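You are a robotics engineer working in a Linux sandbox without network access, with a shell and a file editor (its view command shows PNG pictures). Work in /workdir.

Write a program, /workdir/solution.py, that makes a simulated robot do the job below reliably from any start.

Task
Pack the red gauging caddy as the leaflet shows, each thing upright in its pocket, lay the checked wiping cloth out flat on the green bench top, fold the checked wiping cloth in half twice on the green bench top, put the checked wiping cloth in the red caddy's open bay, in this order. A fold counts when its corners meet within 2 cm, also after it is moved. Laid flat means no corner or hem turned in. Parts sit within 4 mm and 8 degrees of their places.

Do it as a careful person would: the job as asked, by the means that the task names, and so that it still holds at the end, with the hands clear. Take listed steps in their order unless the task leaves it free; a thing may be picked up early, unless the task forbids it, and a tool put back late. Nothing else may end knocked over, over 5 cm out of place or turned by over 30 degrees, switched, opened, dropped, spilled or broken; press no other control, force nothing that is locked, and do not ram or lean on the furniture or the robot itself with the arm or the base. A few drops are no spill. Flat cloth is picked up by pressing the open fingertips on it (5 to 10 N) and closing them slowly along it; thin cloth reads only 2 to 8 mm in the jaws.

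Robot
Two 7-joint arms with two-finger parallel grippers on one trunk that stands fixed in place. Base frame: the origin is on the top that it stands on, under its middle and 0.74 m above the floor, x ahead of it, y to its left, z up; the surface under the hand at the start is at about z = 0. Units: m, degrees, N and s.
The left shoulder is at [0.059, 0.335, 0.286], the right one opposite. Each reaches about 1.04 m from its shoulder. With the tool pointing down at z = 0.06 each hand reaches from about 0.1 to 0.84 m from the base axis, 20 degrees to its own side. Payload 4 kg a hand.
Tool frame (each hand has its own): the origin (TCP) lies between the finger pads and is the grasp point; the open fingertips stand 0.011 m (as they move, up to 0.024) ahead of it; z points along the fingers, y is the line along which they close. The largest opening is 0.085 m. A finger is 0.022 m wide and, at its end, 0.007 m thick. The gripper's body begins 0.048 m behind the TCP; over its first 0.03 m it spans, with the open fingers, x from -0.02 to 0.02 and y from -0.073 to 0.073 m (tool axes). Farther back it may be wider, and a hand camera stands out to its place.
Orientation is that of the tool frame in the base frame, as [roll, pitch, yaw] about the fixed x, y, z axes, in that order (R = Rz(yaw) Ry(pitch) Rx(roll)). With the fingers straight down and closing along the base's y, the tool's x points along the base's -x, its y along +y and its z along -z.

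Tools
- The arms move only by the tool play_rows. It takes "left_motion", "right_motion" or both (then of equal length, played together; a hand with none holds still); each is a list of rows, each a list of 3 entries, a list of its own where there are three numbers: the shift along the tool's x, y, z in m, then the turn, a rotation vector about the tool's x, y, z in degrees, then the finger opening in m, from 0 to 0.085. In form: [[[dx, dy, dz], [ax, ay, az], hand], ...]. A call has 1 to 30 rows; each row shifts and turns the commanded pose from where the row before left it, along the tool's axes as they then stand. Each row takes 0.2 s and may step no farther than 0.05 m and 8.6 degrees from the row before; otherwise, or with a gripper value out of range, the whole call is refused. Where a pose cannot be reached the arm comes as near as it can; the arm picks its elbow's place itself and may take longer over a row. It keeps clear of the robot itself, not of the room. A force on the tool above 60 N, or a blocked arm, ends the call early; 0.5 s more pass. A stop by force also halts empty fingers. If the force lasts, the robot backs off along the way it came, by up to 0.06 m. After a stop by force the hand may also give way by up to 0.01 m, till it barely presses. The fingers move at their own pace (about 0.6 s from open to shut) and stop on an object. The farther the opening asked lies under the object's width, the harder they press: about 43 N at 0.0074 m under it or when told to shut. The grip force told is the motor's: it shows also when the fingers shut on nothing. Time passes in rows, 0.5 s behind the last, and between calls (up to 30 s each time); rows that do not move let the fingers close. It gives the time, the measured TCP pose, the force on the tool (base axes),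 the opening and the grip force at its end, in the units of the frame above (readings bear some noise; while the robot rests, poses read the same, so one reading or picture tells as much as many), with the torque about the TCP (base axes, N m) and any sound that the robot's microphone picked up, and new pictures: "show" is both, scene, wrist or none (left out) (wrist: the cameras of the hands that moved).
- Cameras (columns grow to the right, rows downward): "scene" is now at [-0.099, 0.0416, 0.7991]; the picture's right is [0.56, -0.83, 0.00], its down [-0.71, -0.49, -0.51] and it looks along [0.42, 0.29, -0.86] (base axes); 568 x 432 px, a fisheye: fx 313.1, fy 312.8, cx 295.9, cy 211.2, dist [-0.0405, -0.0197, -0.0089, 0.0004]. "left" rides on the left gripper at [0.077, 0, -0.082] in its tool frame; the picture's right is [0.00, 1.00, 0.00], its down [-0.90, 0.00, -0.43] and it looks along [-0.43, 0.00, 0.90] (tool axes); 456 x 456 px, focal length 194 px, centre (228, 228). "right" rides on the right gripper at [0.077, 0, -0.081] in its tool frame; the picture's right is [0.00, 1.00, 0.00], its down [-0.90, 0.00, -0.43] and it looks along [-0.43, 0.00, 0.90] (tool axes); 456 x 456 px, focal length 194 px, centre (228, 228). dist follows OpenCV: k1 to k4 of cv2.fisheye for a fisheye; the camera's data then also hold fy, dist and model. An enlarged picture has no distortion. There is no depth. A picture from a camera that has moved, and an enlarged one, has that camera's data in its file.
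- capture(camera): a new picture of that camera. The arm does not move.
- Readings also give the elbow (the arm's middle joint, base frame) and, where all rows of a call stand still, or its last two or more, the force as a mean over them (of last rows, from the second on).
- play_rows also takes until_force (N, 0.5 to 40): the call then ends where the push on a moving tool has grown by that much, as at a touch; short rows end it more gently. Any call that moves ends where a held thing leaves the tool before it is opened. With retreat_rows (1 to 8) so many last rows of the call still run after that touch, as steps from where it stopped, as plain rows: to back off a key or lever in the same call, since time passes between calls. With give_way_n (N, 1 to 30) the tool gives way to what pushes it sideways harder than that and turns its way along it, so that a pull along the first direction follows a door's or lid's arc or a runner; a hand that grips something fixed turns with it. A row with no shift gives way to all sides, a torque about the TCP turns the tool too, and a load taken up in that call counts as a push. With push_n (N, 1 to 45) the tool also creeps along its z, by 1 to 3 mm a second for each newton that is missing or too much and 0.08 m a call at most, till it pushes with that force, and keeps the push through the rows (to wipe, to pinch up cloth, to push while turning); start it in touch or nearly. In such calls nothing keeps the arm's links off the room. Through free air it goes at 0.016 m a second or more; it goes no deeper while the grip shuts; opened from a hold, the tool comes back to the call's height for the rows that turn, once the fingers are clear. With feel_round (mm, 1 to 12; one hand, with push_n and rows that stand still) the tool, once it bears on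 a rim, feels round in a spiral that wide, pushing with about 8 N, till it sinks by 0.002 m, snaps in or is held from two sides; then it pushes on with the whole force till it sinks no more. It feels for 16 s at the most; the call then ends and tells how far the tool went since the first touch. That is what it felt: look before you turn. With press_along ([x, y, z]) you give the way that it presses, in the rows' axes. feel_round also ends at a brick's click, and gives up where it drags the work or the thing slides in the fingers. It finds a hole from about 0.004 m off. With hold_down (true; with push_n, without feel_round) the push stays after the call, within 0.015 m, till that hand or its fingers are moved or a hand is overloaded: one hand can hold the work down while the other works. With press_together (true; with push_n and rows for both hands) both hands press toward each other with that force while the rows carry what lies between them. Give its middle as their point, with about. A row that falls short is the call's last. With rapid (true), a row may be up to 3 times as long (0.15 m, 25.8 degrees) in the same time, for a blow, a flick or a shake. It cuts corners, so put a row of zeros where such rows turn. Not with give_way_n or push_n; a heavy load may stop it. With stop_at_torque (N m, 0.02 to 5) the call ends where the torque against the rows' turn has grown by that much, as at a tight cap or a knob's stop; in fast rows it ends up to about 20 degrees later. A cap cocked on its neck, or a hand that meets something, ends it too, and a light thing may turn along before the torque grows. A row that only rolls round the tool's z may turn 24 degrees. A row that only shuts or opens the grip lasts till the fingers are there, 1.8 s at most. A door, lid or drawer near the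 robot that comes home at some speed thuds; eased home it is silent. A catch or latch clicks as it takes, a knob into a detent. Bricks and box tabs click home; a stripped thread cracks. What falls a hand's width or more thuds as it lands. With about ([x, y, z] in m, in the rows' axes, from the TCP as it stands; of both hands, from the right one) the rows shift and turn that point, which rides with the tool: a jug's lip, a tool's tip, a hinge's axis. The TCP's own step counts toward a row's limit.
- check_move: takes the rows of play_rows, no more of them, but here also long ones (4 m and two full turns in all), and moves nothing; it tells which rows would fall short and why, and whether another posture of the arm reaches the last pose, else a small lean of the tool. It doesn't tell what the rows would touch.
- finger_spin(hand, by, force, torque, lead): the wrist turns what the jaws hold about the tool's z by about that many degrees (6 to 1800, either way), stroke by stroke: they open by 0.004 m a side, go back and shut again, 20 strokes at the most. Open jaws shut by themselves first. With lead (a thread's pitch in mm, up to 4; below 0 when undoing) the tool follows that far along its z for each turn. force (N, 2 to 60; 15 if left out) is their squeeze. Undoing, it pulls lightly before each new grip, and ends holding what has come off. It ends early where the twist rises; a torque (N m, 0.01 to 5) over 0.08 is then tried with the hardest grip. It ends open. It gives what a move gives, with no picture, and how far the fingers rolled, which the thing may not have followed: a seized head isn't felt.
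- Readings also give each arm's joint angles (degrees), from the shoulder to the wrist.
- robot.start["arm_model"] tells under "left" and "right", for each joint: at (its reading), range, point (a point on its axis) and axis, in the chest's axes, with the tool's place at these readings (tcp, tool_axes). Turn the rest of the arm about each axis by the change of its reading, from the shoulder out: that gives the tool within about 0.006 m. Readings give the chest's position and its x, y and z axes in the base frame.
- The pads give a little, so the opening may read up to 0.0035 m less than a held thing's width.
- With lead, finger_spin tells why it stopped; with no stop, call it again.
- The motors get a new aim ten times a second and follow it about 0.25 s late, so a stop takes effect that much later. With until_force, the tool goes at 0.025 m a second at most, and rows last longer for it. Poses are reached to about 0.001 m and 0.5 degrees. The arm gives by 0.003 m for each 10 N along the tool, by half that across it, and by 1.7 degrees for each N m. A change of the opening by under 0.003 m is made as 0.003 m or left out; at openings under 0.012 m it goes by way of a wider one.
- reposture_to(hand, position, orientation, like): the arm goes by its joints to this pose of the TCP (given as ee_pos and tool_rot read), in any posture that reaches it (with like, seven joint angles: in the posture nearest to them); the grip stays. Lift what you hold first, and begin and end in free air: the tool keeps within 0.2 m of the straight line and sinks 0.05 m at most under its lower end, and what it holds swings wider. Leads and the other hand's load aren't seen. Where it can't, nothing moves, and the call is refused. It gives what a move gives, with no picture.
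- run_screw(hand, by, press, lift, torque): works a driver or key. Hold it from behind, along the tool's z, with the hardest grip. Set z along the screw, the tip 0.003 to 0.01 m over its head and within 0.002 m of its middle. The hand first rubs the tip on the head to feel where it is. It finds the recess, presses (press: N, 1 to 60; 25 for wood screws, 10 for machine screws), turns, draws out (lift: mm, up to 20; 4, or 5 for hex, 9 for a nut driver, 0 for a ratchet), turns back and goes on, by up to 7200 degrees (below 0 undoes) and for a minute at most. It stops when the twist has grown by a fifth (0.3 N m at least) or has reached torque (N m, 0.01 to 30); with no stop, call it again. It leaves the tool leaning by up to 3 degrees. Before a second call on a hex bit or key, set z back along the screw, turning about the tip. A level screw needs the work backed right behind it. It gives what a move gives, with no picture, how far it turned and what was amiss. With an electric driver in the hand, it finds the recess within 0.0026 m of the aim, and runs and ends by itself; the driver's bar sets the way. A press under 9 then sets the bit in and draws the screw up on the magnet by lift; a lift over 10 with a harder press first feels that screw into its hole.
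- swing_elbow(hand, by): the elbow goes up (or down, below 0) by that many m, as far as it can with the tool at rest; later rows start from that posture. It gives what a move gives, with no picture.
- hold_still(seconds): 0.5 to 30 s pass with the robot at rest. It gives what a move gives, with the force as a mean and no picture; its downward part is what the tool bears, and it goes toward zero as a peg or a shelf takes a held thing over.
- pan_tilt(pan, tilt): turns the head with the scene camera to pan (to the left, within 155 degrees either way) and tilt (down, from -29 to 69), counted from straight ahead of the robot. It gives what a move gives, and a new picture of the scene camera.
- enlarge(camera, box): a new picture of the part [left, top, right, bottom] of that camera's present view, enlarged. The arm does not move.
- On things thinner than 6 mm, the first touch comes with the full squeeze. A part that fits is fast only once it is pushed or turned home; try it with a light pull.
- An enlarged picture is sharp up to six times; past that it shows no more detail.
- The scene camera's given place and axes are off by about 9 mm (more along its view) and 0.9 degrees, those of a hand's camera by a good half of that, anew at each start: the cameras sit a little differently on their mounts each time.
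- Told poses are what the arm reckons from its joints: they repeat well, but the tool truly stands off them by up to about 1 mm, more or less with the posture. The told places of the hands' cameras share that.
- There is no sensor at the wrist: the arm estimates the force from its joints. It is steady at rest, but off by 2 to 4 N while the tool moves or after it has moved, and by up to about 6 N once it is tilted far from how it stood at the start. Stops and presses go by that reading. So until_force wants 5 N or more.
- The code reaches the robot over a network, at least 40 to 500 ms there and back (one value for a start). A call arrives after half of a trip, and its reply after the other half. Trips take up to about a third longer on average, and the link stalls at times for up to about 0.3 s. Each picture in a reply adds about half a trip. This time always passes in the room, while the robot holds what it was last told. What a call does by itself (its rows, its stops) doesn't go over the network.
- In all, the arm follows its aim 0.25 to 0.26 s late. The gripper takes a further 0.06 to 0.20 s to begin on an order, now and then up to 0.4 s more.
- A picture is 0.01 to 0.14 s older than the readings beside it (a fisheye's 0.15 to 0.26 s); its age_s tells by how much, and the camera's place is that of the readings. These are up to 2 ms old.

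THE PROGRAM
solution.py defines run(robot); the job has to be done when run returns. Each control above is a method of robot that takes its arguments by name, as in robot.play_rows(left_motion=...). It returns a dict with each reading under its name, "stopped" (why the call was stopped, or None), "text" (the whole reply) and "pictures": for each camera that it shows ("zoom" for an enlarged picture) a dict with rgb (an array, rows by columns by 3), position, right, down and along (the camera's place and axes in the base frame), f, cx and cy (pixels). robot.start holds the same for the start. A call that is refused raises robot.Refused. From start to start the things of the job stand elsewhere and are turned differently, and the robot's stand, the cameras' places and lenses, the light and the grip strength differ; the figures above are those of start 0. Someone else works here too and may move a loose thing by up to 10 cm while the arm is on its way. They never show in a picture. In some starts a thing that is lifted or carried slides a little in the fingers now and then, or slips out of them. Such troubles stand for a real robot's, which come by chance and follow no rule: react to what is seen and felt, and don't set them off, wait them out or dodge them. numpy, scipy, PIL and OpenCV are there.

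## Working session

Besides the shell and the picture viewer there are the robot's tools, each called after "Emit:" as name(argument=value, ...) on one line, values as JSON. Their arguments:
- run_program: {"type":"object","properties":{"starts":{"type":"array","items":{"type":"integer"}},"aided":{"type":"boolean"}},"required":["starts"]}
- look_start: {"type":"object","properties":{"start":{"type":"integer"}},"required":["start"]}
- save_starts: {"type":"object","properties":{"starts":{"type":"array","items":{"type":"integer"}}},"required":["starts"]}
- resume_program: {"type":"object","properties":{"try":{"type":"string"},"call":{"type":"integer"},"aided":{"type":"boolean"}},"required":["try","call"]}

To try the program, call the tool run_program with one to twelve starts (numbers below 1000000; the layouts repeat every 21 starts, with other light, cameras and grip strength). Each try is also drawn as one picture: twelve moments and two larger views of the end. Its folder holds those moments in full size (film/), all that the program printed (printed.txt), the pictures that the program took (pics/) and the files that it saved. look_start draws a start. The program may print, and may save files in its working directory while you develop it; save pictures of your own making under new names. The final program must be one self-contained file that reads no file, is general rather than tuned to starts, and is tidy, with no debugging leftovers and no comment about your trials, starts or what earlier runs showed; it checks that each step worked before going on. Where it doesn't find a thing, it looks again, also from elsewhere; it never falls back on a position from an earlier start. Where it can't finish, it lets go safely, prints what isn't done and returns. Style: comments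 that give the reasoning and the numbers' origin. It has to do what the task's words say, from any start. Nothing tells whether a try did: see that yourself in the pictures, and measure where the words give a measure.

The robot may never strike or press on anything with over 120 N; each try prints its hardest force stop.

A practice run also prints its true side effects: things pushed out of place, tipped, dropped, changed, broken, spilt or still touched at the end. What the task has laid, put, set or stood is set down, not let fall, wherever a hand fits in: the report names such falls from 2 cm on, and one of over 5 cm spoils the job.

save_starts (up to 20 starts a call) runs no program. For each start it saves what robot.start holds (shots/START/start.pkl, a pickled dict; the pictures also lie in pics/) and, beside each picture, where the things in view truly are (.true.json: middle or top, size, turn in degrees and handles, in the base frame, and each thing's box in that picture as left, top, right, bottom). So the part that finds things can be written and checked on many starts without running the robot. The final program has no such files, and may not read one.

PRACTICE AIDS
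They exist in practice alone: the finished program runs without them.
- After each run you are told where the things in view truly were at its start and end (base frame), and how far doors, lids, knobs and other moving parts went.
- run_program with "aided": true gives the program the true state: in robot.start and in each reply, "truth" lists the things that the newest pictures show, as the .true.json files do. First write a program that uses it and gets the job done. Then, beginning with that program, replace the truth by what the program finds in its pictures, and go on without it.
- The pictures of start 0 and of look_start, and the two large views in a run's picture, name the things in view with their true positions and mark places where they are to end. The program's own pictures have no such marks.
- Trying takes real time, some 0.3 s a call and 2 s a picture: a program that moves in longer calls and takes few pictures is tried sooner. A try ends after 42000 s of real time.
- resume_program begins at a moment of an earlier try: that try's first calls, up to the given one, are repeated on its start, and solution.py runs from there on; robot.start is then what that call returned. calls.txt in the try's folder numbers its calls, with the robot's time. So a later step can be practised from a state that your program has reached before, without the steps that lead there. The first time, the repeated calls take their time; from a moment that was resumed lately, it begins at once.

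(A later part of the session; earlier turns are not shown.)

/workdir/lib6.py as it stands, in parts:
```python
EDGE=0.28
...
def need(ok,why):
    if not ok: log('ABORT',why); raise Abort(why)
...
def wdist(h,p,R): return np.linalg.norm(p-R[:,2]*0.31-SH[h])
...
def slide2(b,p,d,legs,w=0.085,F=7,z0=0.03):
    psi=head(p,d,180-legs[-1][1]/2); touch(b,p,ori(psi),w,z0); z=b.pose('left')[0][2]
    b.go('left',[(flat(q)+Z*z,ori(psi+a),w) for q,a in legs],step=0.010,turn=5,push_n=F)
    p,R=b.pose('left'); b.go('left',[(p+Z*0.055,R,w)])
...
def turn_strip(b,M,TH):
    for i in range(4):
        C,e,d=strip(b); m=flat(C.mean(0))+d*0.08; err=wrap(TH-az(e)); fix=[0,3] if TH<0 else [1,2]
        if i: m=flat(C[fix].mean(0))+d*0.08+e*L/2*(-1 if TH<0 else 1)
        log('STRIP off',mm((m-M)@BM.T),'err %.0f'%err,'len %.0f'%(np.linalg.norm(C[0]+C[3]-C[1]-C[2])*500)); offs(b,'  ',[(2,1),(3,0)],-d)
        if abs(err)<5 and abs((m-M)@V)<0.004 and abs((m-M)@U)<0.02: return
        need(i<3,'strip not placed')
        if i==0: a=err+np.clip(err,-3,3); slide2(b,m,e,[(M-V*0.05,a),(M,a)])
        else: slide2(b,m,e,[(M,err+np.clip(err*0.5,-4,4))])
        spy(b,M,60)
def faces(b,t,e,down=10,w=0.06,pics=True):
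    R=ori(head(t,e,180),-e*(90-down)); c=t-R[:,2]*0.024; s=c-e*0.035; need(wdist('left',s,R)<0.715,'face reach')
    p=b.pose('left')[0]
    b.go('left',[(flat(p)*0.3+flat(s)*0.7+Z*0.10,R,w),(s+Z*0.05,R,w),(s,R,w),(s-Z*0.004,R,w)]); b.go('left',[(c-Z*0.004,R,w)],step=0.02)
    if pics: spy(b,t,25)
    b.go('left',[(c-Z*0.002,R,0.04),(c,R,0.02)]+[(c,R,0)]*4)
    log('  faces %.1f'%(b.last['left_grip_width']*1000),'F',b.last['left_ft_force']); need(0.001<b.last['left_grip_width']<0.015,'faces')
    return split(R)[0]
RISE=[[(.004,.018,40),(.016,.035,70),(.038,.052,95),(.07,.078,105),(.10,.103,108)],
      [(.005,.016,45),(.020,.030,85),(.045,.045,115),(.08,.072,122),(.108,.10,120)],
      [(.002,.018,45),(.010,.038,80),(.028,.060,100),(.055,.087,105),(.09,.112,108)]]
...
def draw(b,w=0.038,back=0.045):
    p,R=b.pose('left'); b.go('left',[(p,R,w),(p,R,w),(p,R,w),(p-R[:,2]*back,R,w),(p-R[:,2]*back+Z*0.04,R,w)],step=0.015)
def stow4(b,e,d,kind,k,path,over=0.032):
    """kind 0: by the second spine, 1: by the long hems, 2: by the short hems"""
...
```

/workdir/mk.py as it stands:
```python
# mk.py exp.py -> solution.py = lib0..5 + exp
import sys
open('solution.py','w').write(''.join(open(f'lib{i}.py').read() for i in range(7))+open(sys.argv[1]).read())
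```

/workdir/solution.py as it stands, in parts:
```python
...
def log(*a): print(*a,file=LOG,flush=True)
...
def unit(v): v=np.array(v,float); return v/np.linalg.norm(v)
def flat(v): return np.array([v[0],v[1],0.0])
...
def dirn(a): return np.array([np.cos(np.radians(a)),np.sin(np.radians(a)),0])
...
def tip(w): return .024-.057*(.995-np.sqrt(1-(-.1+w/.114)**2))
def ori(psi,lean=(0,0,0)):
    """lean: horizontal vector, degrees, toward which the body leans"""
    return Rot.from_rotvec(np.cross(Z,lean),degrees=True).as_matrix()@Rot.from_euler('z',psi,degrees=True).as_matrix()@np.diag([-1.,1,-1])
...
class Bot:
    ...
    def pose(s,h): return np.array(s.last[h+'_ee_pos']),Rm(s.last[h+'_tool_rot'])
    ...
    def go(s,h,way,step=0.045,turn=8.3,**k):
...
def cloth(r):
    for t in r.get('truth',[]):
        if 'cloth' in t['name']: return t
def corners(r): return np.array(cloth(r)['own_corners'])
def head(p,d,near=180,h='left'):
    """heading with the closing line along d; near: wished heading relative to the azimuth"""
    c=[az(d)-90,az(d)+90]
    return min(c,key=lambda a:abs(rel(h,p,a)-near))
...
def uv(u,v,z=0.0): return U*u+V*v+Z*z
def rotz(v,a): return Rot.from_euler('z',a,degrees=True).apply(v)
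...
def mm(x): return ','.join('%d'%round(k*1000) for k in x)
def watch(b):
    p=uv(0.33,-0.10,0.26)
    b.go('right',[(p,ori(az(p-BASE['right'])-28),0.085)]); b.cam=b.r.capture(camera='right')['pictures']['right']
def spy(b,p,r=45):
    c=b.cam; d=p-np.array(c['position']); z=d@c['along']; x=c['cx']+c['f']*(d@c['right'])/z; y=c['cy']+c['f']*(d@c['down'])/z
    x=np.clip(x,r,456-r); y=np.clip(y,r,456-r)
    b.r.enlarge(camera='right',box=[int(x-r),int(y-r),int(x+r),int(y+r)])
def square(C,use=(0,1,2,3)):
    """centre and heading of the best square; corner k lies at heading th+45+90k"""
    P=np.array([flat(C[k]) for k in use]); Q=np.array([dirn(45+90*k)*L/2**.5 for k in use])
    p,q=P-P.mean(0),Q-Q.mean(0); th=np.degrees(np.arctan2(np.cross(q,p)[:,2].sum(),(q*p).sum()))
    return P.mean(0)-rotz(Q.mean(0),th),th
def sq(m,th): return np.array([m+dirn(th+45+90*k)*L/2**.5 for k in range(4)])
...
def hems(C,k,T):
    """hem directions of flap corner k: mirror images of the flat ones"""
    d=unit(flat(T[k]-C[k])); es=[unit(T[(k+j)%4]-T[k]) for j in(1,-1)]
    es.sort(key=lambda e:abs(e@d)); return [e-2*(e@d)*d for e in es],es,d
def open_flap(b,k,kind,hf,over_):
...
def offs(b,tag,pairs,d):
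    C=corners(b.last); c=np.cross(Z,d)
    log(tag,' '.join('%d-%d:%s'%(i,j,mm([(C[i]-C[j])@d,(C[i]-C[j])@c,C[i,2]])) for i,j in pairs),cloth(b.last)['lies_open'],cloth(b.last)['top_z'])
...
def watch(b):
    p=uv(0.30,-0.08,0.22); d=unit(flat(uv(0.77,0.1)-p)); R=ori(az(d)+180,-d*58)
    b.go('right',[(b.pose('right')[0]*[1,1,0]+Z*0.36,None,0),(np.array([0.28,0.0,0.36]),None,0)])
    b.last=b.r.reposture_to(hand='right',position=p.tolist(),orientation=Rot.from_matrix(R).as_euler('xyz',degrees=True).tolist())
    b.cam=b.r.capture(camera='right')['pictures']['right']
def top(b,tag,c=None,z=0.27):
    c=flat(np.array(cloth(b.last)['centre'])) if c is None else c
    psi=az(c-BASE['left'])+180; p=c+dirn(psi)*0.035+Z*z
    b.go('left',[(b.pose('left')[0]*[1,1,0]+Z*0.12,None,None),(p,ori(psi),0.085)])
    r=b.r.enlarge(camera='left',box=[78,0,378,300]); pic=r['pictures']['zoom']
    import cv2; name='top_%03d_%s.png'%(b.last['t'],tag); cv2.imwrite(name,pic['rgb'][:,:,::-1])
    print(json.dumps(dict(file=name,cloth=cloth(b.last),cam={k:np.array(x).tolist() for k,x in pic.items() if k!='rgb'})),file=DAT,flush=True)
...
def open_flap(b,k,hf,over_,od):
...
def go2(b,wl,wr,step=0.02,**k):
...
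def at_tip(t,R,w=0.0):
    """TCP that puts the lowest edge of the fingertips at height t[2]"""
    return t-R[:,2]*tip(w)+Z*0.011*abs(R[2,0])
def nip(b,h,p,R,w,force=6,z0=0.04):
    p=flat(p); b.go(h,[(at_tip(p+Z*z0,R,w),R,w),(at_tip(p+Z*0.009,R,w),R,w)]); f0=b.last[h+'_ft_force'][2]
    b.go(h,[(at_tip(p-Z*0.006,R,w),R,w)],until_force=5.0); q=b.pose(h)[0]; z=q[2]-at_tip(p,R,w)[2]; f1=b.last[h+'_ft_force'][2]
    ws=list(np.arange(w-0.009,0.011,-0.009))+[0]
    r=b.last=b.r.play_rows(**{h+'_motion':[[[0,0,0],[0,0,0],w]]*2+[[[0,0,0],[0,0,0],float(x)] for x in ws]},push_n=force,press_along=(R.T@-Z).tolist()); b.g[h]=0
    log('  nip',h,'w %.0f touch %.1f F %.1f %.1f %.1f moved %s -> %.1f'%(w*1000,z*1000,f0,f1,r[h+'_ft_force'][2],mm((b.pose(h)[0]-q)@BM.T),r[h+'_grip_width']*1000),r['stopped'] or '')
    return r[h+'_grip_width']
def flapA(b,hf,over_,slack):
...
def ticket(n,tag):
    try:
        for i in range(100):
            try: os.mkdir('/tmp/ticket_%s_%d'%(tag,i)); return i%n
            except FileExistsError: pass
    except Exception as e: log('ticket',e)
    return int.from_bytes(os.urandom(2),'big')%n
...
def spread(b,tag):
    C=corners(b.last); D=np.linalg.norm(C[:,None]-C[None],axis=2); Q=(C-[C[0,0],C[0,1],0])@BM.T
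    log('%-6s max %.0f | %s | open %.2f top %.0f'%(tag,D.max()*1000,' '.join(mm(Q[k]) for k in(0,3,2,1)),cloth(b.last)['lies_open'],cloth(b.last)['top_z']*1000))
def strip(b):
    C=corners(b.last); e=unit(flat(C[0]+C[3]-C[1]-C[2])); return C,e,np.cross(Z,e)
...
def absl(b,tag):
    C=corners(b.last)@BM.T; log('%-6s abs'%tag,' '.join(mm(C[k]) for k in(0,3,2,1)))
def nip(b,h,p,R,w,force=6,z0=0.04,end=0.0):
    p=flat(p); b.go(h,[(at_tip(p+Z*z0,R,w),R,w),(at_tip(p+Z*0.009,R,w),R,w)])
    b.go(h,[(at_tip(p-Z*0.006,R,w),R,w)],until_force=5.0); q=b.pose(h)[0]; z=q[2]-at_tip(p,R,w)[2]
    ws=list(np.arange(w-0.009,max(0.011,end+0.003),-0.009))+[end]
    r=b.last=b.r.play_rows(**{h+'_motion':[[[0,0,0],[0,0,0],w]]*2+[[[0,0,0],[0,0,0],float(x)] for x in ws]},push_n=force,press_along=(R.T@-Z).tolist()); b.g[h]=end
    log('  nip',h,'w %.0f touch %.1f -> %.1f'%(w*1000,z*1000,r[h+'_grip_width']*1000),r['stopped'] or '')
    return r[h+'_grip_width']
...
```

View /tmp/m.png

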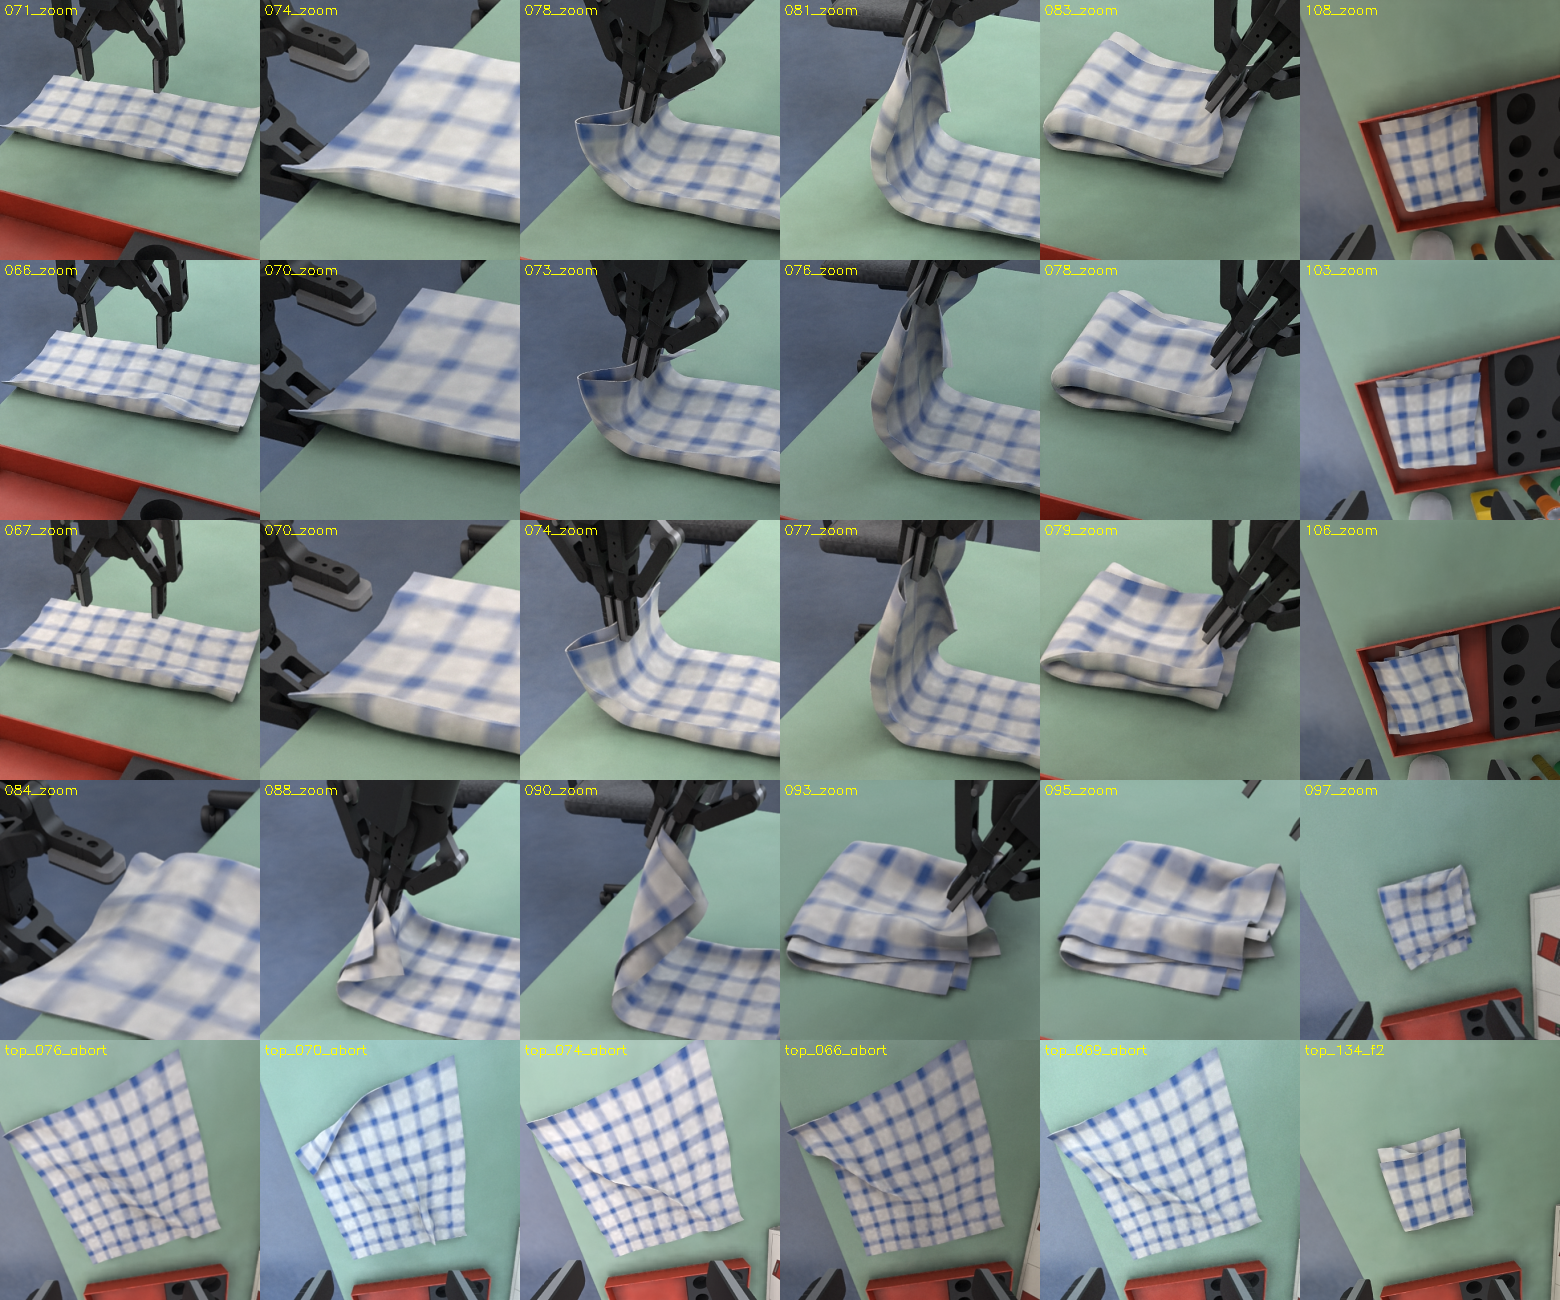

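```bash
cd /workdir
cat >> lib6.py <<'E'
def plough(b,k,kind,h):
    C=corners(b.last); T=sq(*square(C,(1,3))); (e,n),(e1,n1),d=hems(C,k,T); D=np.linalg.norm(flat(T[k]-C[k])); bi=unit(e+n)
    p=[flat(C[k])+bi*0.02+d*max(0,D/2-0.065),flat(C[k])-d*0.015,flat(C[k])+bi*0.012][kind]; q=T[k]+d*0.012
    w=0.0; R=ori(head(p,d,180)); z=h+tip(w)+0.0
    b.go('left',[(p+Z*0.07,R,w),(p+Z*z,R,w)]); b.go('left',[((p+q)/2+Z*z,R,w)],step=0.015); spy(b,(p+q)/2,35)
    b.go('left',[(q+Z*z,R,w),(q+Z*0.07,R,w)],step=0.015); spy(b,(p+q)/2,45)
    C1=corners(b.last); T=sq(*square(C1,(1,3))); err=np.linalg.norm(flat(C1[k]-T[k]))
    log('STROKE',kind,h,'D %.0f -> err %.0f z %.0f open %.2f moved %.0f'%(D*1000,err*1000,C1[k,2]*1000,cloth(b.last)['lies_open'],np.linalg.norm(C1[3]-C[3])*1000)); return err
def tow(b,k,by):
    C=corners(b.last); m,th=square(C); o=unit(flat(C[k])-m); p=flat(C[k])-o*0.05
    slide2(b,p,np.cross(Z,o),[(p+o*by,0)],w=0.04); C=corners(b.last); log('TOW',k,'d13 %.0f d02 %.0f'%(np.linalg.norm(C[1]-C[3])*1000,np.linalg.norm(C[0]-C[2])*1000),cloth(b.last)['lies_open'])
def place(b,P):
    for i in range(5):
        C=corners(b.last); m,th=square(C); log('FLAT m',mm(m@BM.T),'th %.0f'%(th-45),'short',mm([L/2**.5-np.linalg.norm(flat(C[k])-m) for k in range(4)]),'z',mm(C[:,2]),cloth(b.last)['lies_open'],cloth(b.last)['top_z'])
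        err=np.clip(th,45+3,45+20)-th; off=P-(m-dirn(th+err)*0.142)
        if i==4 or abs(off@U)<0.008 and abs(off@V)<0.014 and 43<th<70: return
        d=unit(off); o=d*0.07
        slide2(b,m+o,np.cross(Z,d),[(m+off+rotz(o,err),err*1.6)])
def pre(b,kind,h,towing):
    watch(b); b.Rspy=b.pose('right')[1]; top(b,'start')
    C=corners(b.last); m,th=square(C,(1,3)); err=45+20-th
    slide2(b,m,flat(C[3]-C[1]),[(uv(0.80,0.095),err+np.clip(err*0.4,-6,6))]); log('TURNED %.0f -> %.0f'%(th-45,square(corners(b.last),(1,3))[1]-45)); top(b,'slid')
    flapA(b,0.65,0.03,0.006)
    for i in range(2):
        if plough(b,0,kind,h)<0.025: break
    else: open_flap(b,0,0.8,0.01,0.5)
    top(b,'open')
    if towing or cloth(b.last)['lies_open']<0.95: tow(b,1,0.025)
    place(b,uv(0.645,0.072)); need(cloth(b.last)['lies_open']>0.9,'not flat')
    mountain1(b,0.038)
def mountain1(b,w):
    C=corners(b.last); m,th=square(C); e=dirn(th); d=np.cross(Z,e)
    pl,pr=m+e*(L/2-0.014),m-e*(L/2-0.016); span=L-0.032
    def hands(p,th,z,lean):
        e=dirn(th); RL,RR=ori(th+180,-e*18),ori(th+180,-e*lean); return (at_tip(p+e*span+Z*z,RL),RL),(at_tip(p+Z*z,RR),RR)
    lean=next(a for a in range(38,60) if wdist('right',*hands(pr,th,0,a)[1])<0.703)
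    (_,RL),(_,RR)=hands(pr,th,0,lean); log('  M1 pr',mm(pr@BM.T),'lean',lean); need(lean<49,'reach')
    need(nip(b,'left',pl,RL,w)>0.0012,'left pinch')
    b.go('right',[(at_tip(pr-d*0.05-e*0.04+Z*0.16,RR),RR,w),(at_tip(pr-e*0.01+Z*0.08,RR),RR,w)]); need(nip(b,'right',pr,RR,w)>0.0012,'right pinch')
    p1=uv(0.64,0.066); th1=55; d1=dirn(th1+90)
    def both(path,g=0.0,**k):
        W=[hands(pr+(p1-pr)*f+d1*s,th+(th1-th)*f,z,lean+(42-lean)*f) for s,z,f in path]; go2(b,[(*x[0],g) for x in W],[(*x[1],g) for x in W],**k)
    both([(-0.01,0.04,0),(-0.06,0.11,.5),(-0.11,0.155,1),(-0.135,0.155,1)]); absl(b,'hang')
    both([(-0.13,0.14,1),(-0.09,0.12,1),(-0.04,0.08,1),(0.01,0.035,1),(0.03,0.008,1)],step=0.012)
    both([(0.03,0.008,1),(0.03,0.008,1),(0.03,0.06,1)],0.03); offs(b,'M1',[(2,1),(3,0)],-d1)
    RR=b.pose('right')[1]; b.go('right',[(at_tip(p1-d1*0.02-e*0.05+Z*0.17,RR),RR,0)]); b.go('right',[(uv(0.30,-0.08,0.22),b.Rspy,0)]); b.cam=b.r.capture(camera='right')['pictures']['right']
    C=corners(b.last); need(np.linalg.norm(C[0]-C[3])<0.05 and np.linalg.norm(C[1]-C[2])<0.05,'fold 1')
def fold2(b,k,a,twist,h=0.92,p1=120,aim=-0.005,side=0.006):
    C,e,d=strip(b); e=-e; fix=[1,2]
    far=flat(C[fix].mean(0))+d*a; t=far+e*(EDGE+0.005-far@V)/(e@V)+Z*0.002
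    g=L-np.linalg.norm(flat(t-far)); log('  held length %.0f'%(g*1000)); absl(b,'strip')
    psi=faces(b,t,e,15); absl(b,'held')
    C=corners(b.last); q=flat(C[fix].mean(0))+d*(a-side)-e*(g-aim); r=np.linalg.norm(flat(q-t))/2; n=unit(flat(q-t))
    sg=np.sign(np.cross(d,e)[2])
    def at(x,z,p):
        f=np.clip(min(x/0.03,(2*r-x)/0.08),0,1); R=ori(psi,e*(p-90)); R=Rot.from_rotvec(-R[:,2]*sg*twist*f,degrees=True).as_matrix()@R
        return (flat(t)+n*x+Z*z-R[:,2]*0.024,R,0)
    P=RISE[k]; b.go('left',[at(*x) for x in P]+[at(r,h*r+0.004,P[-1][2])],step=0.015); spy(b,t+e*0.12+Z*0.06,50); absl(b,'apex')
    W=[at(r+r*np.sin(x),h*r*np.cos(x)+0.004+0.014*np.sin(x),P[-1][2]+(p1-P[-1][2])*x/1.571) for x in np.radians([15,30,45,60,75,90])]
    b.go('left',W[:4],step=0.015); spy(b,q-e*0.04+Z*0.03,40); b.go('left',W[4:],step=0.015); spread(b,'end')
    draw(b); spread(b,'F2'); absl(b,'F2'); spy(b,q-e*0.05,40)
    return e,d
E
sed -i 's/slide2(b,m,e,\[(M-V\*0.05,a),(M,a)\])/slide2(b,m,e,[(M-V*0.05+U*0.025,a),(M,a)])/' lib6.py
cat > e13.py <<'E'
def run(robot):
    global L
    L=0.316
    b=Bot(robot); v=ticket(12,'e13'); a=[0.055,0.067][v%2]; k=[1,0][(v//2)%2]; twist=[0,15,25][v//4]; kind=v%3; h=[0.0035,0.0055][(v//3)%2]; towing=v%4<2
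    log('VAR a',a,'rise',k,'twist',twist,'stroke',kind,h,'tow',towing)
    try:
        pre(b,kind,h,towing); top(b,'strip')
        turn_strip(b,uv(0.735,EDGE+0.034-0.158),135); top(b,'edge')
        e,d=fold2(b,k,a,twist); top(b,'f2'); stow4(b,e,d,1,0,0)
    except Abort: top(b,'abort')
E
python mk.py e13.py; python -c "import ast;ast.parse(open('/workdir/solution.py').read())"
```

```text
(no output)
```

Emit:
run_program(starts=[0,1,4,5,6,7,8,9,10,11,12,13], aided=true)

```text
start 0: the program ran to its end; ended at 134 s after 72 calls; force stops 0; side effects: none; picture: runs/021_start0/film.png
truly, at the start (base frame, m): dip bottle middle [0.298, 0.128, 0.048], turned -137.0 degrees; dip bottle middle [0.243, 0.079, 0.048], turned -117.0 degrees; dip tape middle [0.052, 0.214, 0.032], turned -108.0 degrees; water paste tub middle [0.218, -0.088, 0.026], turned 87.0 degrees; fuel paste tub middle [0.141, 0.153, 0.029], turned -145.0 degrees; dip weight middle [0.173, 0.233, 0.044], turned -79.0 degrees; safety torch middle [0.194, 0.035, 0.048], turned 150.0 degrees; cased thermometer middle [0.117, -0.018, 0.072], turned -135.0 degrees; checked wiping cloth middle [0.543, 0.629, 0.004], its own corners [[0.499, 0.669, 0.002], [0.331, 0.567, 0.014], [0.634, 0.62, 0.002], [0.751, 0.679, 0.001]], 69% lying open; green bench top top [0.403, 0.304, 0.0], turned -135.0 degrees; red caddy's open bay top [0.218, 0.425, 0.004], turned -135.0 degrees; leaflet middle [0.519, 0.106, 0.133], turned -142.0 degrees; gauging caddy middle [0.269, 0.375, 0.019], turned -135.0 degrees
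truly, at the end (base frame, m): dip bottle middle [0.298, 0.128, 0.048], turned -137.0 degrees; dip bottle middle [0.243, 0.079, 0.048], turned -117.0 degrees; dip tape middle [0.052, 0.214, 0.032], turned -108.0 degrees; water paste tub middle [0.218, -0.088, 0.026], turned 87.0 degrees; fuel paste tub middle [0.141, 0.153, 0.029], turned -145.0 degrees; dip weight middle [0.173, 0.233, 0.044], turned -79.0 degrees; safety torch middle [0.194, 0.035, 0.048], turned 150.0 degrees; cased thermometer middle [0.117, -0.018, 0.072], turned -135.0 degrees; checked wiping cloth middle [0.508, 0.636, 0.003], its own corners [[0.541, 0.836, 0.001], [0.302, 0.631, 0.001], [0.535, 0.424, 0.005], [0.689, 0.703, 0.001]], 84% lying open; green bench top top [0.403, 0.304, 0.0], turned -135.0 degrees; red caddy's open bay top [0.218, 0.425, 0.004], turned -135.0 degrees; gauging caddy middle [0.269, 0.375, 0.019], turned -135.0 degrees; leaflet middle [0.519, 0.106, 0.133], turned -142.0 degrees

start 1: the program ran to its end; ended at 200 s after 90 calls; force stops 0; side effects: none; picture: runs/021_start1/film.png
truly, at the start (base frame, m): dip bottle middle [0.311, 0.118, 0.048], turned -59.0 degrees; dip bottle middle [0.179, -0.044, 0.048], turned -111.0 degrees; dip tape middle [0.153, 0.183, 0.032], turned 154.0 degrees; water paste tub middle [0.243, 0.081, 0.026], turned 42.0 degrees; fuel paste tub middle [0.04, 0.237, 0.029], turned -153.0 degrees; dip weight middle [0.225, 0.148, 0.044], turned -175.0 degrees; safety torch middle [0.179, 0.099, 0.048], turned 155.0 degrees; cased thermometer middle [0.117, -0.018, 0.072], turned -135.0 degrees; checked wiping cloth middle [0.512, 0.63, 0.004], its own corners [[0.464, 0.663, 0.002], [0.312, 0.537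, 0.014], [0.604, 0.635, 0.002], [0.711, 0.711, 0.001]], 69% lying open; green bench top top [0.403, 0.304, 0.0], turned -135.0 degrees; red caddy's open bay top [0.218, 0.425, 0.004], turned -135.0 degrees; leaflet middle [0.533, 0.13, 0.133], turned -134.0 degrees; gauging caddy middle [0.269, 0.375, 0.019], turned -135.0 degrees
truly, at the end (base frame, m): dip bottle middle [0.311, 0.118, 0.048], turned -59.0 degrees; dip bottle middle [0.179, -0.044, 0.048], turned -111.0 degrees; dip tape middle [0.153, 0.183, 0.032], turned 154.0 degrees; water paste tub middle [0.243, 0.081, 0.026], turned 42.0 degrees; fuel paste tub middle [0.04, 0.237, 0.029], turned -153.0 degrees; dip weight middle [0.225, 0.148, 0.044], turned -175.0 degrees; safety torch middle [0.179, 0.099, 0.048], turned 155.0 degrees; cased thermometer middle [0.117, -0.018, 0.072], turned -135.0 degrees; checked wiping cloth middle [0.227, 0.431, 0.011], its own corners [[0.323, 0.435, 0.027], [0.288, 0.458, 0.005], [0.336, 0.436, 0.011], [0.333, 0.433, 0.017]], 27% lying open; green bench top top [0.403, 0.304, 0.0], turned -135.0 degrees; red caddy's open bay top [0.218, 0.425, 0.004], turned -135.0 degrees; gauging caddy middle [0.269, 0.375, 0.019], turned -135.0 degrees; leaflet middle [0.533, 0.13, 0.133], turned -134.0 degrees

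start 4: the program ran to its end; ended at 189 s after 94 calls; force stops 0; side effects: none; picture: runs/021_start4/film.png
truly, at the start (base frame, m): dip bottle middle [0.115, 0.092, 0.048], turned 76.0 degrees; dip bottle middle [0.188, 0.162, 0.048], turned 27.0 degrees; dip tape middle [-0.004, 0.152, 0.032], turned -93.0 degrees; water paste tub middle [0.192, -0.087, 0.026], turned 45.0 degrees; fuel paste tub middle [0.182, 0.045, 0.029], turned -81.0 degrees; dip weight middle [0.28, 0.075, 0.044], turned 96.0 degrees; safety torch middle [0.114, 0.245, 0.048], turned 115.0 degrees; cased thermometer middle [0.117, -0.018, 0.072], turned -135.0 degrees; checked wiping cloth middle [0.536, 0.587, 0.004], its own corners [[0.488, 0.621, 0.002], [0.333, 0.5, 0.014], [0.628, 0.589, 0.002], [0.737, 0.661, 0.001]], 70% lying open; green bench top top [0.403, 0.304, 0.0], turned -135.0 degrees; red caddy's open bay top [0.218, 0.425, 0.004], turned -135.0 degrees; leaflet middle [0.548, 0.133, 0.133], turned -139.0 degrees; gauging caddy middle [0.269, 0.375, 0.019], turned -135.0 degrees
truly, at the end (base frame, m): dip bottle middle [0.115, 0.092, 0.048], turned 76.0 degrees; dip bottle middle [0.188, 0.162, 0.048], turned 27.0 degrees; dip tape middle [-0.004, 0.152, 0.032], turned -93.0 degrees; water paste tub middle [0.192, -0.087, 0.026], turned 45.0 degrees; fuel paste tub middle [0.182, 0.045, 0.029], turned -81.0 degrees; dip weight middle [0.28, 0.075, 0.044], turned 96.0 degrees; safety torch middle [0.114, 0.245, 0.048], turned 115.0 degrees; cased thermometer middle [0.117, -0.018, 0.072], turned -135.0 degrees; checked wiping cloth middle [0.221, 0.431, 0.012], its own corners [[0.324, 0.443, 0.013], [0.269, 0.464, 0.005], [0.317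, 0.45, 0.005], [0.324, 0.445, 0.007]], 25% lying open; green bench top top [0.403, 0.304, 0.0], turned -135.0 degrees; red caddy's open bay top [0.218, 0.425, 0.004], turned -135.0 degrees; gauging caddy middle [0.269, 0.375, 0.019], turned -135.0 degrees; leaflet middle [0.548, 0.133, 0.133], turned -139.0 degrees

start 5: the program ran to its end; ended at 206 s after 85 calls; force stops 0; side effects: none; picture: runs/021_start5/film.png
truly, at the start (base frame, m): dip bottle middle [0.047, 0.226, 0.048], turned 64.0 degrees; dip bottle middle [0.147, 0.234, 0.048], turned -48.0 degrees; dip tape middle [0.094, 0.08, 0.032], turned 100.0 degrees; water paste tub middle [0.1, 0.177, 0.026], turned -28.0 degrees; fuel paste tub middle [0.273, 0.131, 0.029], turned 75.0 degrees; dip weight middle [0.194, 0.18, 0.044], turned -113.0 degrees; safety torch middle [0.227, 0.012, 0.048], turned -49.0 degrees; cased thermometer middle [0.117, -0.018, 0.072], turned -135.0 degrees; checked wiping cloth middle [0.508, 0.621, 0.004], its own corners [[0.455, 0.645, 0.002], [0.327, 0.494, 0.014], [0.597, 0.643, 0.002], [0.69, 0.735, 0.001]], 69% lying open; green bench top top [0.403, 0.304, 0.0], turned -135.0 degrees; red caddy's open bay top [0.218, 0.425, 0.004], turned -135.0 degrees; leaflet middle [0.581, 0.189, 0.133], turned -135.0 degrees; gauging caddy middle [0.269, 0.375, 0.019], turned -135.0 degrees
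truly, at the end (base frame, m): dip bottle middle [0.047, 0.226, 0.048], turned 64.0 degrees; dip bottle middle [0.147, 0.234, 0.048], turned -48.0 degrees; dip tape middle [0.094, 0.08, 0.032], turned 100.0 degrees; water paste tub middle [0.1, 0.177, 0.026], turned -28.0 degrees; fuel paste tub middle [0.273, 0.131, 0.029], turned 75.0 degrees; dip weight middle [0.194, 0.18, 0.044], turned -113.0 degrees; safety torch middle [0.227, 0.012, 0.048], turned -49.0 degrees; cased thermometer middle [0.117, -0.018, 0.072], turned -135.0 degrees; checked wiping cloth middle [0.226, 0.435, 0.015], its own corners [[0.327, 0.428, 0.014], [0.272, 0.479, 0.005], [0.306, 0.469, 0.005], [0.334, 0.438, 0.008]], 24% lying open; green bench top top [0.403, 0.304, 0.0], turned -135.0 degrees; red caddy's open bay top [0.218, 0.425, 0.004], turned -135.0 degrees; gauging caddy middle [0.269, 0.375, 0.019], turned -135.0 degrees; leaflet middle [0.581, 0.189, 0.133], turned -135.0 degrees

start 6: the program ran to its end; ended at 185 s after 94 calls; force stops 0; side effects: none; picture: runs/021_start6/film.png
truly, at the start (base frame, m): dip bottle middle [0.204, 0.124, 0.048], turned 69.0 degrees; dip bottle middle [0.159, 0.046, 0.048], turned 145.0 degrees; dip tape middle [0.285, 0.028, 0.032], turned -54.0 degrees; water paste tub middle [0.351, -0.095, 0.026], turned 108.0 degrees; fuel paste tub middle [0.225, 0.205, 0.029], turned 98.0 degrees; dip weight middle [0.274, 0.163, 0.044], turned 10.0 degrees; safety torch middle [0.1, 0.141, 0.048], turned 146.0 degrees; cased thermometer middle [0.117, -0.018, 0.072], turned -135.0 degrees; checked wiping cloth middle [0.489, 0.629, 0.004], its own corners [[0.451, 0.673, 0.002], [0.271, 0.594, 0.014], [0.578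, 0.61, 0.002], [0.702, 0.651, 0.001]], 69% lying open; green bench top top [0.403, 0.304, 0.0], turned -135.0 degrees; red caddy's open bay top [0.218, 0.425, 0.004], turned -135.0 degrees; leaflet middle [0.533, 0.155, 0.133], turned -134.0 degrees; gauging caddy middle [0.269, 0.375, 0.019], turned -135.0 degrees
truly, at the end (base frame, m): dip bottle middle [0.204, 0.124, 0.048], turned 69.0 degrees; dip bottle middle [0.159, 0.046, 0.048], turned 145.0 degrees; dip tape middle [0.285, 0.028, 0.032], turned -54.0 degrees; fuel paste tub middle [0.225, 0.205, 0.029], turned 98.0 degrees; dip weight middle [0.274, 0.163, 0.044], turned 10.0 degrees; safety torch middle [0.1, 0.141, 0.048], turned 146.0 degrees; cased thermometer middle [0.117, -0.018, 0.072], turned -135.0 degrees; checked wiping cloth middle [0.225, 0.432, 0.011], its own corners [[0.32, 0.43, 0.015], [0.29, 0.459, 0.005], [0.333, 0.439, 0.005], [0.331, 0.434, 0.006]], 27% lying open; green bench top top [0.403, 0.304, 0.0], turned -135.0 degrees; red caddy's open bay top [0.218, 0.425, 0.004], turned -135.0 degrees; gauging caddy middle [0.269, 0.375, 0.019], turned -135.0 degrees; leaflet middle [0.533, 0.155, 0.133], turned -134.0 degrees

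start 7: the program ran to its end; ended at 269 s after 122 calls; force stops 0; side effects: none; picture: runs/021_start7/film.png
truly, at the start (base frame, m): dip bottle middle [0.259, -0.035, 0.048], turned -109.0 degrees; dip bottle middle [0.255, 0.146, 0.048], turned -64.0 degrees; dip tape middle [0.148, 0.112, 0.032], turned 62.0 degrees; water paste tub middle [0.146, 0.254, 0.026], turned 67.0 degrees; fuel paste tub middle [0.168, -0.101, 0.029], turned 146.0 degrees; dip weight middle [0.194, 0.207, 0.044], turned -14.0 degrees; safety torch middle [0.089, 0.192, 0.048], turned 79.0 degrees; cased thermometer middle [0.117, -0.018, 0.072], turned -135.0 degrees; checked wiping cloth middle [0.55, 0.611, 0.004], its own corners [[0.509, 0.653, 0.002], [0.335, 0.559, 0.014], [0.64, 0.598, 0.002], [0.76, 0.651, 0.001]], 70% lying open; green bench top top [0.403, 0.304, 0.0], turned -135.0 degrees; red caddy's open bay top [0.218, 0.425, 0.004], turned -135.0 degrees; leaflet middle [0.484, 0.115, 0.133], turned -130.0 degrees; gauging caddy middle [0.269, 0.375, 0.019], turned -135.0 degrees
truly, at the end (base frame, m): dip bottle middle [0.259, -0.035, 0.048], turned -109.0 degrees; dip bottle middle [0.255, 0.146, 0.048], turned -64.0 degrees; dip tape middle [0.148, 0.112, 0.032], turned 62.0 degrees; water paste tub middle [0.146, 0.254, 0.026], turned 67.0 degrees; fuel paste tub middle [0.168, -0.101, 0.029], turned 146.0 degrees; dip weight middle [0.194, 0.207, 0.044], turned -14.0 degrees; safety torch middle [0.089, 0.192, 0.048], turned 79.0 degrees; cased thermometer middle [0.117, -0.018, 0.072], turned -135.0 degrees; checked wiping cloth middle [0.224, 0.43, 0.01], its own corners [[0.329, 0.437, 0.01], [0.324, 0.431, 0.005],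 [0.333, 0.429, 0.007], [0.333, 0.435, 0.008]], 27% lying open; green bench top top [0.403, 0.304, 0.0], turned -135.0 degrees; red caddy's open bay top [0.218, 0.425, 0.004], turned -135.0 degrees; gauging caddy middle [0.269, 0.375, 0.019], turned -135.0 degrees; leaflet middle [0.484, 0.115, 0.133], turned -130.0 degrees

start 8: the program ran to its end; ended at 245 s after 122 calls; force stops 0; side effects: none; picture: runs/021_start8/film.png
truly, at the start (base frame, m): dip bottle middle [0.221, -0.088, 0.048], turned 107.0 degrees; dip bottle middle [0.236, 0.177, 0.048], turned -45.0 degrees; dip tape middle [0.093, 0.098, 0.032], turned -76.0 degrees; water paste tub middle [0.053, 0.197, 0.026], turned 164.0 degrees; fuel paste tub middle [0.167, 0.083, 0.029], turned 156.0 degrees; dip weight middle [0.187, 0.143, 0.044], turned -135.0 degrees; safety torch middle [0.299, 0.118, 0.048], turned 141.0 degrees; cased thermometer middle [0.117, -0.018, 0.072], turned -135.0 degrees; checked wiping cloth middle [0.547, 0.611, 0.004], its own corners [[0.497, 0.641, 0.002], [0.351, 0.508, 0.014], [0.639, 0.62, 0.002], [0.742, 0.7, 0.001]], 70% lying open; green bench top top [0.403, 0.304, 0.0], turned -135.0 degrees; red caddy's open bay top [0.218, 0.425, 0.004], turned -135.0 degrees; leaflet middle [0.462, 0.079, 0.133], turned -138.0 degrees; gauging caddy middle [0.269, 0.375, 0.019], turned -135.0 degrees
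truly, at the end (base frame, m): dip bottle middle [0.221, -0.088, 0.048], turned 107.0 degrees; dip bottle middle [0.236, 0.177, 0.048], turned -45.0 degrees; dip tape middle [0.093, 0.098, 0.032], turned -76.0 degrees; water paste tub middle [0.053, 0.197, 0.026], turned 164.0 degrees; fuel paste tub middle [0.167, 0.083, 0.029], turned 156.0 degrees; dip weight middle [0.187, 0.143, 0.044], turned -135.0 degrees; safety torch middle [0.299, 0.118, 0.048], turned 141.0 degrees; cased thermometer middle [0.117, -0.018, 0.072], turned -135.0 degrees; checked wiping cloth middle [0.224, 0.43, 0.01], its own corners [[0.323, 0.435, 0.01], [0.323, 0.436, 0.005], [0.339, 0.433, 0.008], [0.333, 0.433, 0.009]], 27% lying open; green bench top top [0.403, 0.304, 0.0], turned -135.0 degrees; red caddy's open bay top [0.218, 0.425, 0.004], turned -135.0 degrees; leaflet middle [0.462, 0.079, 0.133], turned -138.0 degrees; gauging caddy middle [0.269, 0.375, 0.019], turned -135.0 degrees

start 9: the program ran to its end; ended at 193 s after 94 calls; force stops 0; side effects: none; picture: runs/021_start9/film.png
truly, at the start (base frame, m): dip bottle middle [0.007, 0.202, 0.048], turned -155.0 degrees; dip bottle middle [0.208, -0.056, 0.048], turned -107.0 degrees; dip tape middle [0.125, 0.231, 0.032], turned -72.0 degrees; water paste tub middle [0.319, 0.081, 0.026], turned 177.0 degrees; fuel paste tub middle [0.17, 0.057, 0.029], turned 134.0 degrees; dip weight middle [0.199, 0.149, 0.044], turned -12.0 degrees; safety torch middle [0.236, 0.208, 0.048], turned -141.0 degrees; cased thermometer middle [0.117, -0.018, 0.072], turned -135.0 degrees; checked wiping cloth middle [0.549, 0.588, 0.004], its own corners [[0.504, 0.626, 0.002], [0.34, 0.516, 0.014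], [0.641, 0.584, 0.002], [0.755, 0.648, 0.001]], 69% lying open; green bench top top [0.403, 0.304, 0.0], turned -135.0 degrees; leaflet middle [0.598, 0.18, 0.133], turned -131.0 degrees; gauging caddy middle [0.269, 0.375, 0.019], turned -135.0 degrees
truly, at the end (base frame, m): dip bottle middle [0.007, 0.202, 0.048], turned -155.0 degrees; dip bottle middle [0.208, -0.056, 0.048], turned -107.0 degrees; dip tape middle [0.125, 0.231, 0.032], turned -72.0 degrees; water paste tub middle [0.319, 0.081, 0.026], turned 177.0 degrees; fuel paste tub middle [0.17, 0.057, 0.029], turned 134.0 degrees; dip weight middle [0.199, 0.149, 0.044], turned -12.0 degrees; safety torch middle [0.236, 0.208, 0.048], turned -141.0 degrees; cased thermometer middle [0.117, -0.018, 0.072], turned -135.0 degrees; checked wiping cloth middle [0.225, 0.429, 0.014], its own corners [[0.328, 0.43, 0.012], [0.262, 0.471, 0.005], [0.333, 0.424, 0.006], [0.334, 0.427, 0.007]], 25% lying open; green bench top top [0.403, 0.304, 0.0], turned -135.0 degrees; red caddy's open bay top [0.218, 0.425, 0.004], turned -135.0 degrees; gauging caddy middle [0.269, 0.375, 0.019], turned -135.0 degrees; leaflet middle [0.598, 0.18, 0.133], turned -131.0 degrees

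start 10: the program ran to its end; ended at 181 s after 90 calls; force stops 0; side effects: none; picture: runs/021_start10/film.png
truly, at the start (base frame, m): dip bottle middle [0.269, 0.095, 0.048], turned -19.0 degrees; dip bottle middle [0.373, 0.004, 0.048], turned 37.0 degrees; dip tape middle [0.277, -0.058, 0.032], turned -68.0 degrees; water paste tub middle [0.203, -0.002, 0.026], turned -106.0 degrees; fuel paste tub middle [-0.005, 0.275, 0.029], turned -99.0 degrees; dip weight middle [0.139, 0.119, 0.044], turned -71.0 degrees; safety torch middle [0.228, 0.157, 0.048], turned -1.0 degrees; cased thermometer middle [0.117, -0.018, 0.072], turned -135.0 degrees; checked wiping cloth middle [0.543, 0.649, 0.004], its own corners [[0.5, 0.689, 0.002], [0.33, 0.588, 0.014], [0.634, 0.639, 0.002], [0.752, 0.697, 0.001]], 69% lying open; green bench top top [0.403, 0.304, 0.0], turned -135.0 degrees; red caddy's open bay top [0.218, 0.425, 0.004], turned -135.0 degrees; leaflet middle [0.549, 0.217, 0.133], turned -139.0 degrees; gauging caddy middle [0.269, 0.375, 0.019], turned -135.0 degrees
truly, at the end (base frame, m): dip bottle middle [0.269, 0.095, 0.048], turned -19.0 degrees; dip tape middle [0.277, -0.058, 0.032], turned -68.0 degrees; water paste tub middle [0.203, -0.002, 0.026], turned -106.0 degrees; fuel paste tub middle [-0.005, 0.275, 0.029], turned -99.0 degrees; dip weight middle [0.139, 0.119, 0.044], turned -71.0 degrees; safety torch middle [0.228, 0.157, 0.048], turned -1.0 degrees; cased thermometer middle [0.117, -0.018, 0.072], turned -135.0 degrees; checked wiping cloth middle [0.223, 0.429, 0.012], its own corners [[0.323, 0.428, 0.009], [0.272, 0.452, 0.005], [0.332, 0.434, 0.006], [0.332, 0.428, 0.006]], 26% lying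 open; green bench top top [0.403, 0.304, 0.0], turned -135.0 degrees; red caddy's open bay top [0.218, 0.425, 0.004], turned -135.0 degrees; gauging caddy middle [0.269, 0.375, 0.019], turned -135.0 degrees; leaflet middle [0.549, 0.217, 0.133], turned -139.0 degrees

start 11: the program ran to its end; ended at 187 s after 90 calls; force stops 0; side effects: none; picture: runs/021_start11/film.png
truly, at the start (base frame, m): dip bottle middle [0.293, 0.136, 0.048], turned 113.0 degrees; dip bottle middle [0.033, 0.1, 0.048], turned -54.0 degrees; dip tape middle [0.269, 0.01, 0.032], turned 86.0 degrees; water paste tub middle [0.119, 0.221, 0.026], turned -74.0 degrees; fuel paste tub middle [0.194, 0.11, 0.029], turned 120.0 degrees; dip weight middle [0.218, 0.171, 0.044], turned 165.0 degrees; safety torch middle [0.227, -0.073, 0.048], turned 21.0 degrees; cased thermometer middle [0.117, -0.018, 0.072], turned -135.0 degrees; checked wiping cloth middle [0.553, 0.616, 0.004], its own corners [[0.51, 0.656, 0.002], [0.341, 0.554, 0.014], [0.644, 0.607, 0.002], [0.761, 0.666, 0.001]], 69% lying open; green bench top top [0.403, 0.304, 0.0], turned -135.0 degrees; red caddy's open bay top [0.218, 0.425, 0.004], turned -135.0 degrees; leaflet middle [0.563, 0.16, 0.133], turned -132.0 degrees; gauging caddy middle [0.269, 0.375, 0.019], turned -135.0 degrees
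truly, at the end (base frame, m): dip bottle middle [0.293, 0.136, 0.048], turned 113.0 degrees; dip bottle middle [0.033, 0.1, 0.048], turned -54.0 degrees; dip tape middle [0.269, 0.01, 0.032], turned 86.0 degrees; water paste tub middle [0.119, 0.221, 0.026], turned -74.0 degrees; fuel paste tub middle [0.194, 0.11, 0.029], turned 120.0 degrees; dip weight middle [0.218, 0.171, 0.044], turned 165.0 degrees; safety torch middle [0.227, -0.073, 0.048], turned 21.0 degrees; cased thermometer middle [0.117, -0.018, 0.072], turned -135.0 degrees; checked wiping cloth middle [0.225, 0.428, 0.012], its own corners [[0.33, 0.436, 0.011], [0.252, 0.454, 0.005], [0.333, 0.432, 0.007], [0.335, 0.433, 0.009]], 26% lying open; green bench top top [0.403, 0.304, 0.0], turned -135.0 degrees; red caddy's open bay top [0.218, 0.425, 0.004], turned -135.0 degrees; gauging caddy middle [0.269, 0.375, 0.019], turned -135.0 degrees; leaflet middle [0.563, 0.16, 0.133], turned -132.0 degrees

start 12: the program ran to its end; ended at 225 s after 94 calls; force stops 0; side effects: none; picture: runs/021_start12/film.png
truly, at the start (base frame, m): dip bottle middle [0.404, -0.063, 0.048], turned 123.0 degrees; dip bottle middle [0.175, 0.047, 0.048], turned -69.0 degrees; dip tape middle [0.319, 0.089, 0.032], turned -109.0 degrees; water paste tub middle [0.264, -0.077, 0.026], turned 173.0 degrees; fuel paste tub middle [0.094, 0.24, 0.029], turned -76.0 degrees; dip weight middle [0.136, 0.152, 0.044], turned -63.0 degrees; safety torch middle [0.227, 0.179, 0.048], turned 124.0 degrees; cased thermometer middle [0.117, -0.018, 0.072], turned -135.0 degrees; checked wiping cloth middle [0.521, 0.656, 0.004], its own corners [[0.482, 0.7, 0.002], [0.303, 0.618, 0.014],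 [0.61, 0.639, 0.002], [0.733, 0.682, 0.001]], 69% lying open; green bench top top [0.403, 0.304, 0.0], turned -135.0 degrees; red caddy's open bay top [0.218, 0.425, 0.004], turned -135.0 degrees; leaflet middle [0.553, 0.225, 0.133], turned -133.0 degrees; gauging caddy middle [0.269, 0.375, 0.019], turned -135.0 degrees
truly, at the end (base frame, m): dip bottle middle [0.175, 0.047, 0.048], turned -69.0 degrees; dip tape middle [0.319, 0.089, 0.032], turned -109.0 degrees; water paste tub middle [0.264, -0.077, 0.026], turned 173.0 degrees; fuel paste tub middle [0.094, 0.24, 0.029], turned -76.0 degrees; dip weight middle [0.136, 0.152, 0.044], turned -63.0 degrees; safety torch middle [0.227, 0.179, 0.048], turned 124.0 degrees; cased thermometer middle [0.117, -0.018, 0.072], turned -135.0 degrees; checked wiping cloth middle [0.226, 0.428, 0.011], its own corners [[0.327, 0.431, 0.01], [0.253, 0.452, 0.005], [0.334, 0.432, 0.006], [0.333, 0.43, 0.007]], 26% lying open; green bench top top [0.403, 0.304, 0.0], turned -135.0 degrees; red caddy's open bay top [0.218, 0.425, 0.004], turned -135.0 degrees; gauging caddy middle [0.269, 0.375, 0.019], turned -135.0 degrees; leaflet middle [0.553, 0.225, 0.133], turned -133.0 degrees

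start 13: the program ran to its end; ended at 178 s after 85 calls; force stops 0; side effects: none; picture: runs/021_start13/film.png
truly, at the start (base frame, m): dip bottle middle [0.343, -0.045, 0.048], turned 13.0 degrees; dip bottle middle [0.17, 0.125, 0.048], turned 94.0 degrees; dip tape middle [0.158, 0.255, 0.032], turned 46.0 degrees; water paste tub middle [0.269, 0.145, 0.026], turned -164.0 degrees; fuel paste tub middle [0.109, 0.199, 0.029], turned -40.0 degrees; dip weight middle [0.272, 0.014, 0.044], turned -14.0 degrees; safety torch middle [0.233, 0.207, 0.048], turned -128.0 degrees; cased thermometer middle [0.117, -0.018, 0.072], turned -135.0 degrees; checked wiping cloth middle [0.525, 0.609, 0.004], its own corners [[0.493, 0.657, 0.002], [0.304, 0.601, 0.014], [0.611, 0.578, 0.002], [0.739, 0.605, 0.001]], 69% lying open; green bench top top [0.403, 0.304, 0.0], turned -135.0 degrees; red caddy's open bay top [0.218, 0.425, 0.004], turned -135.0 degrees; leaflet middle [0.563, 0.187, 0.133], turned -125.0 degrees; gauging caddy middle [0.269, 0.375, 0.019], turned -135.0 degrees
truly, at the end (base frame, m): dip bottle middle [0.343, -0.045, 0.048], turned 13.0 degrees; dip bottle middle [0.17, 0.125, 0.048], turned 94.0 degrees; dip tape middle [0.158, 0.255, 0.032], turned 46.0 degrees; water paste tub middle [0.269, 0.145, 0.026], turned -164.0 degrees; fuel paste tub middle [0.109, 0.199, 0.029], turned -40.0 degrees; dip weight middle [0.272, 0.014, 0.044], turned -14.0 degrees; safety torch middle [0.233, 0.207, 0.048], turned -128.0 degrees; cased thermometer middle [0.117, -0.018, 0.072], turned -135.0 degrees; checked wiping cloth middle [0.226, 0.431, 0.01], its own corners [[0.329, 0.435, 0.01], [0.325, 0.435, 0.005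], [0.337, 0.432, 0.007], [0.336, 0.435, 0.008]], 26% lying open; green bench top top [0.403, 0.304, 0.0], turned -135.0 degrees; red caddy's open bay top [0.218, 0.425, 0.004], turned -135.0 degrees; gauging caddy middle [0.269, 0.375, 0.019], turned -135.0 degrees; leaflet middle [0.563, 0.187, 0.133], turned -125.0 degrees
```

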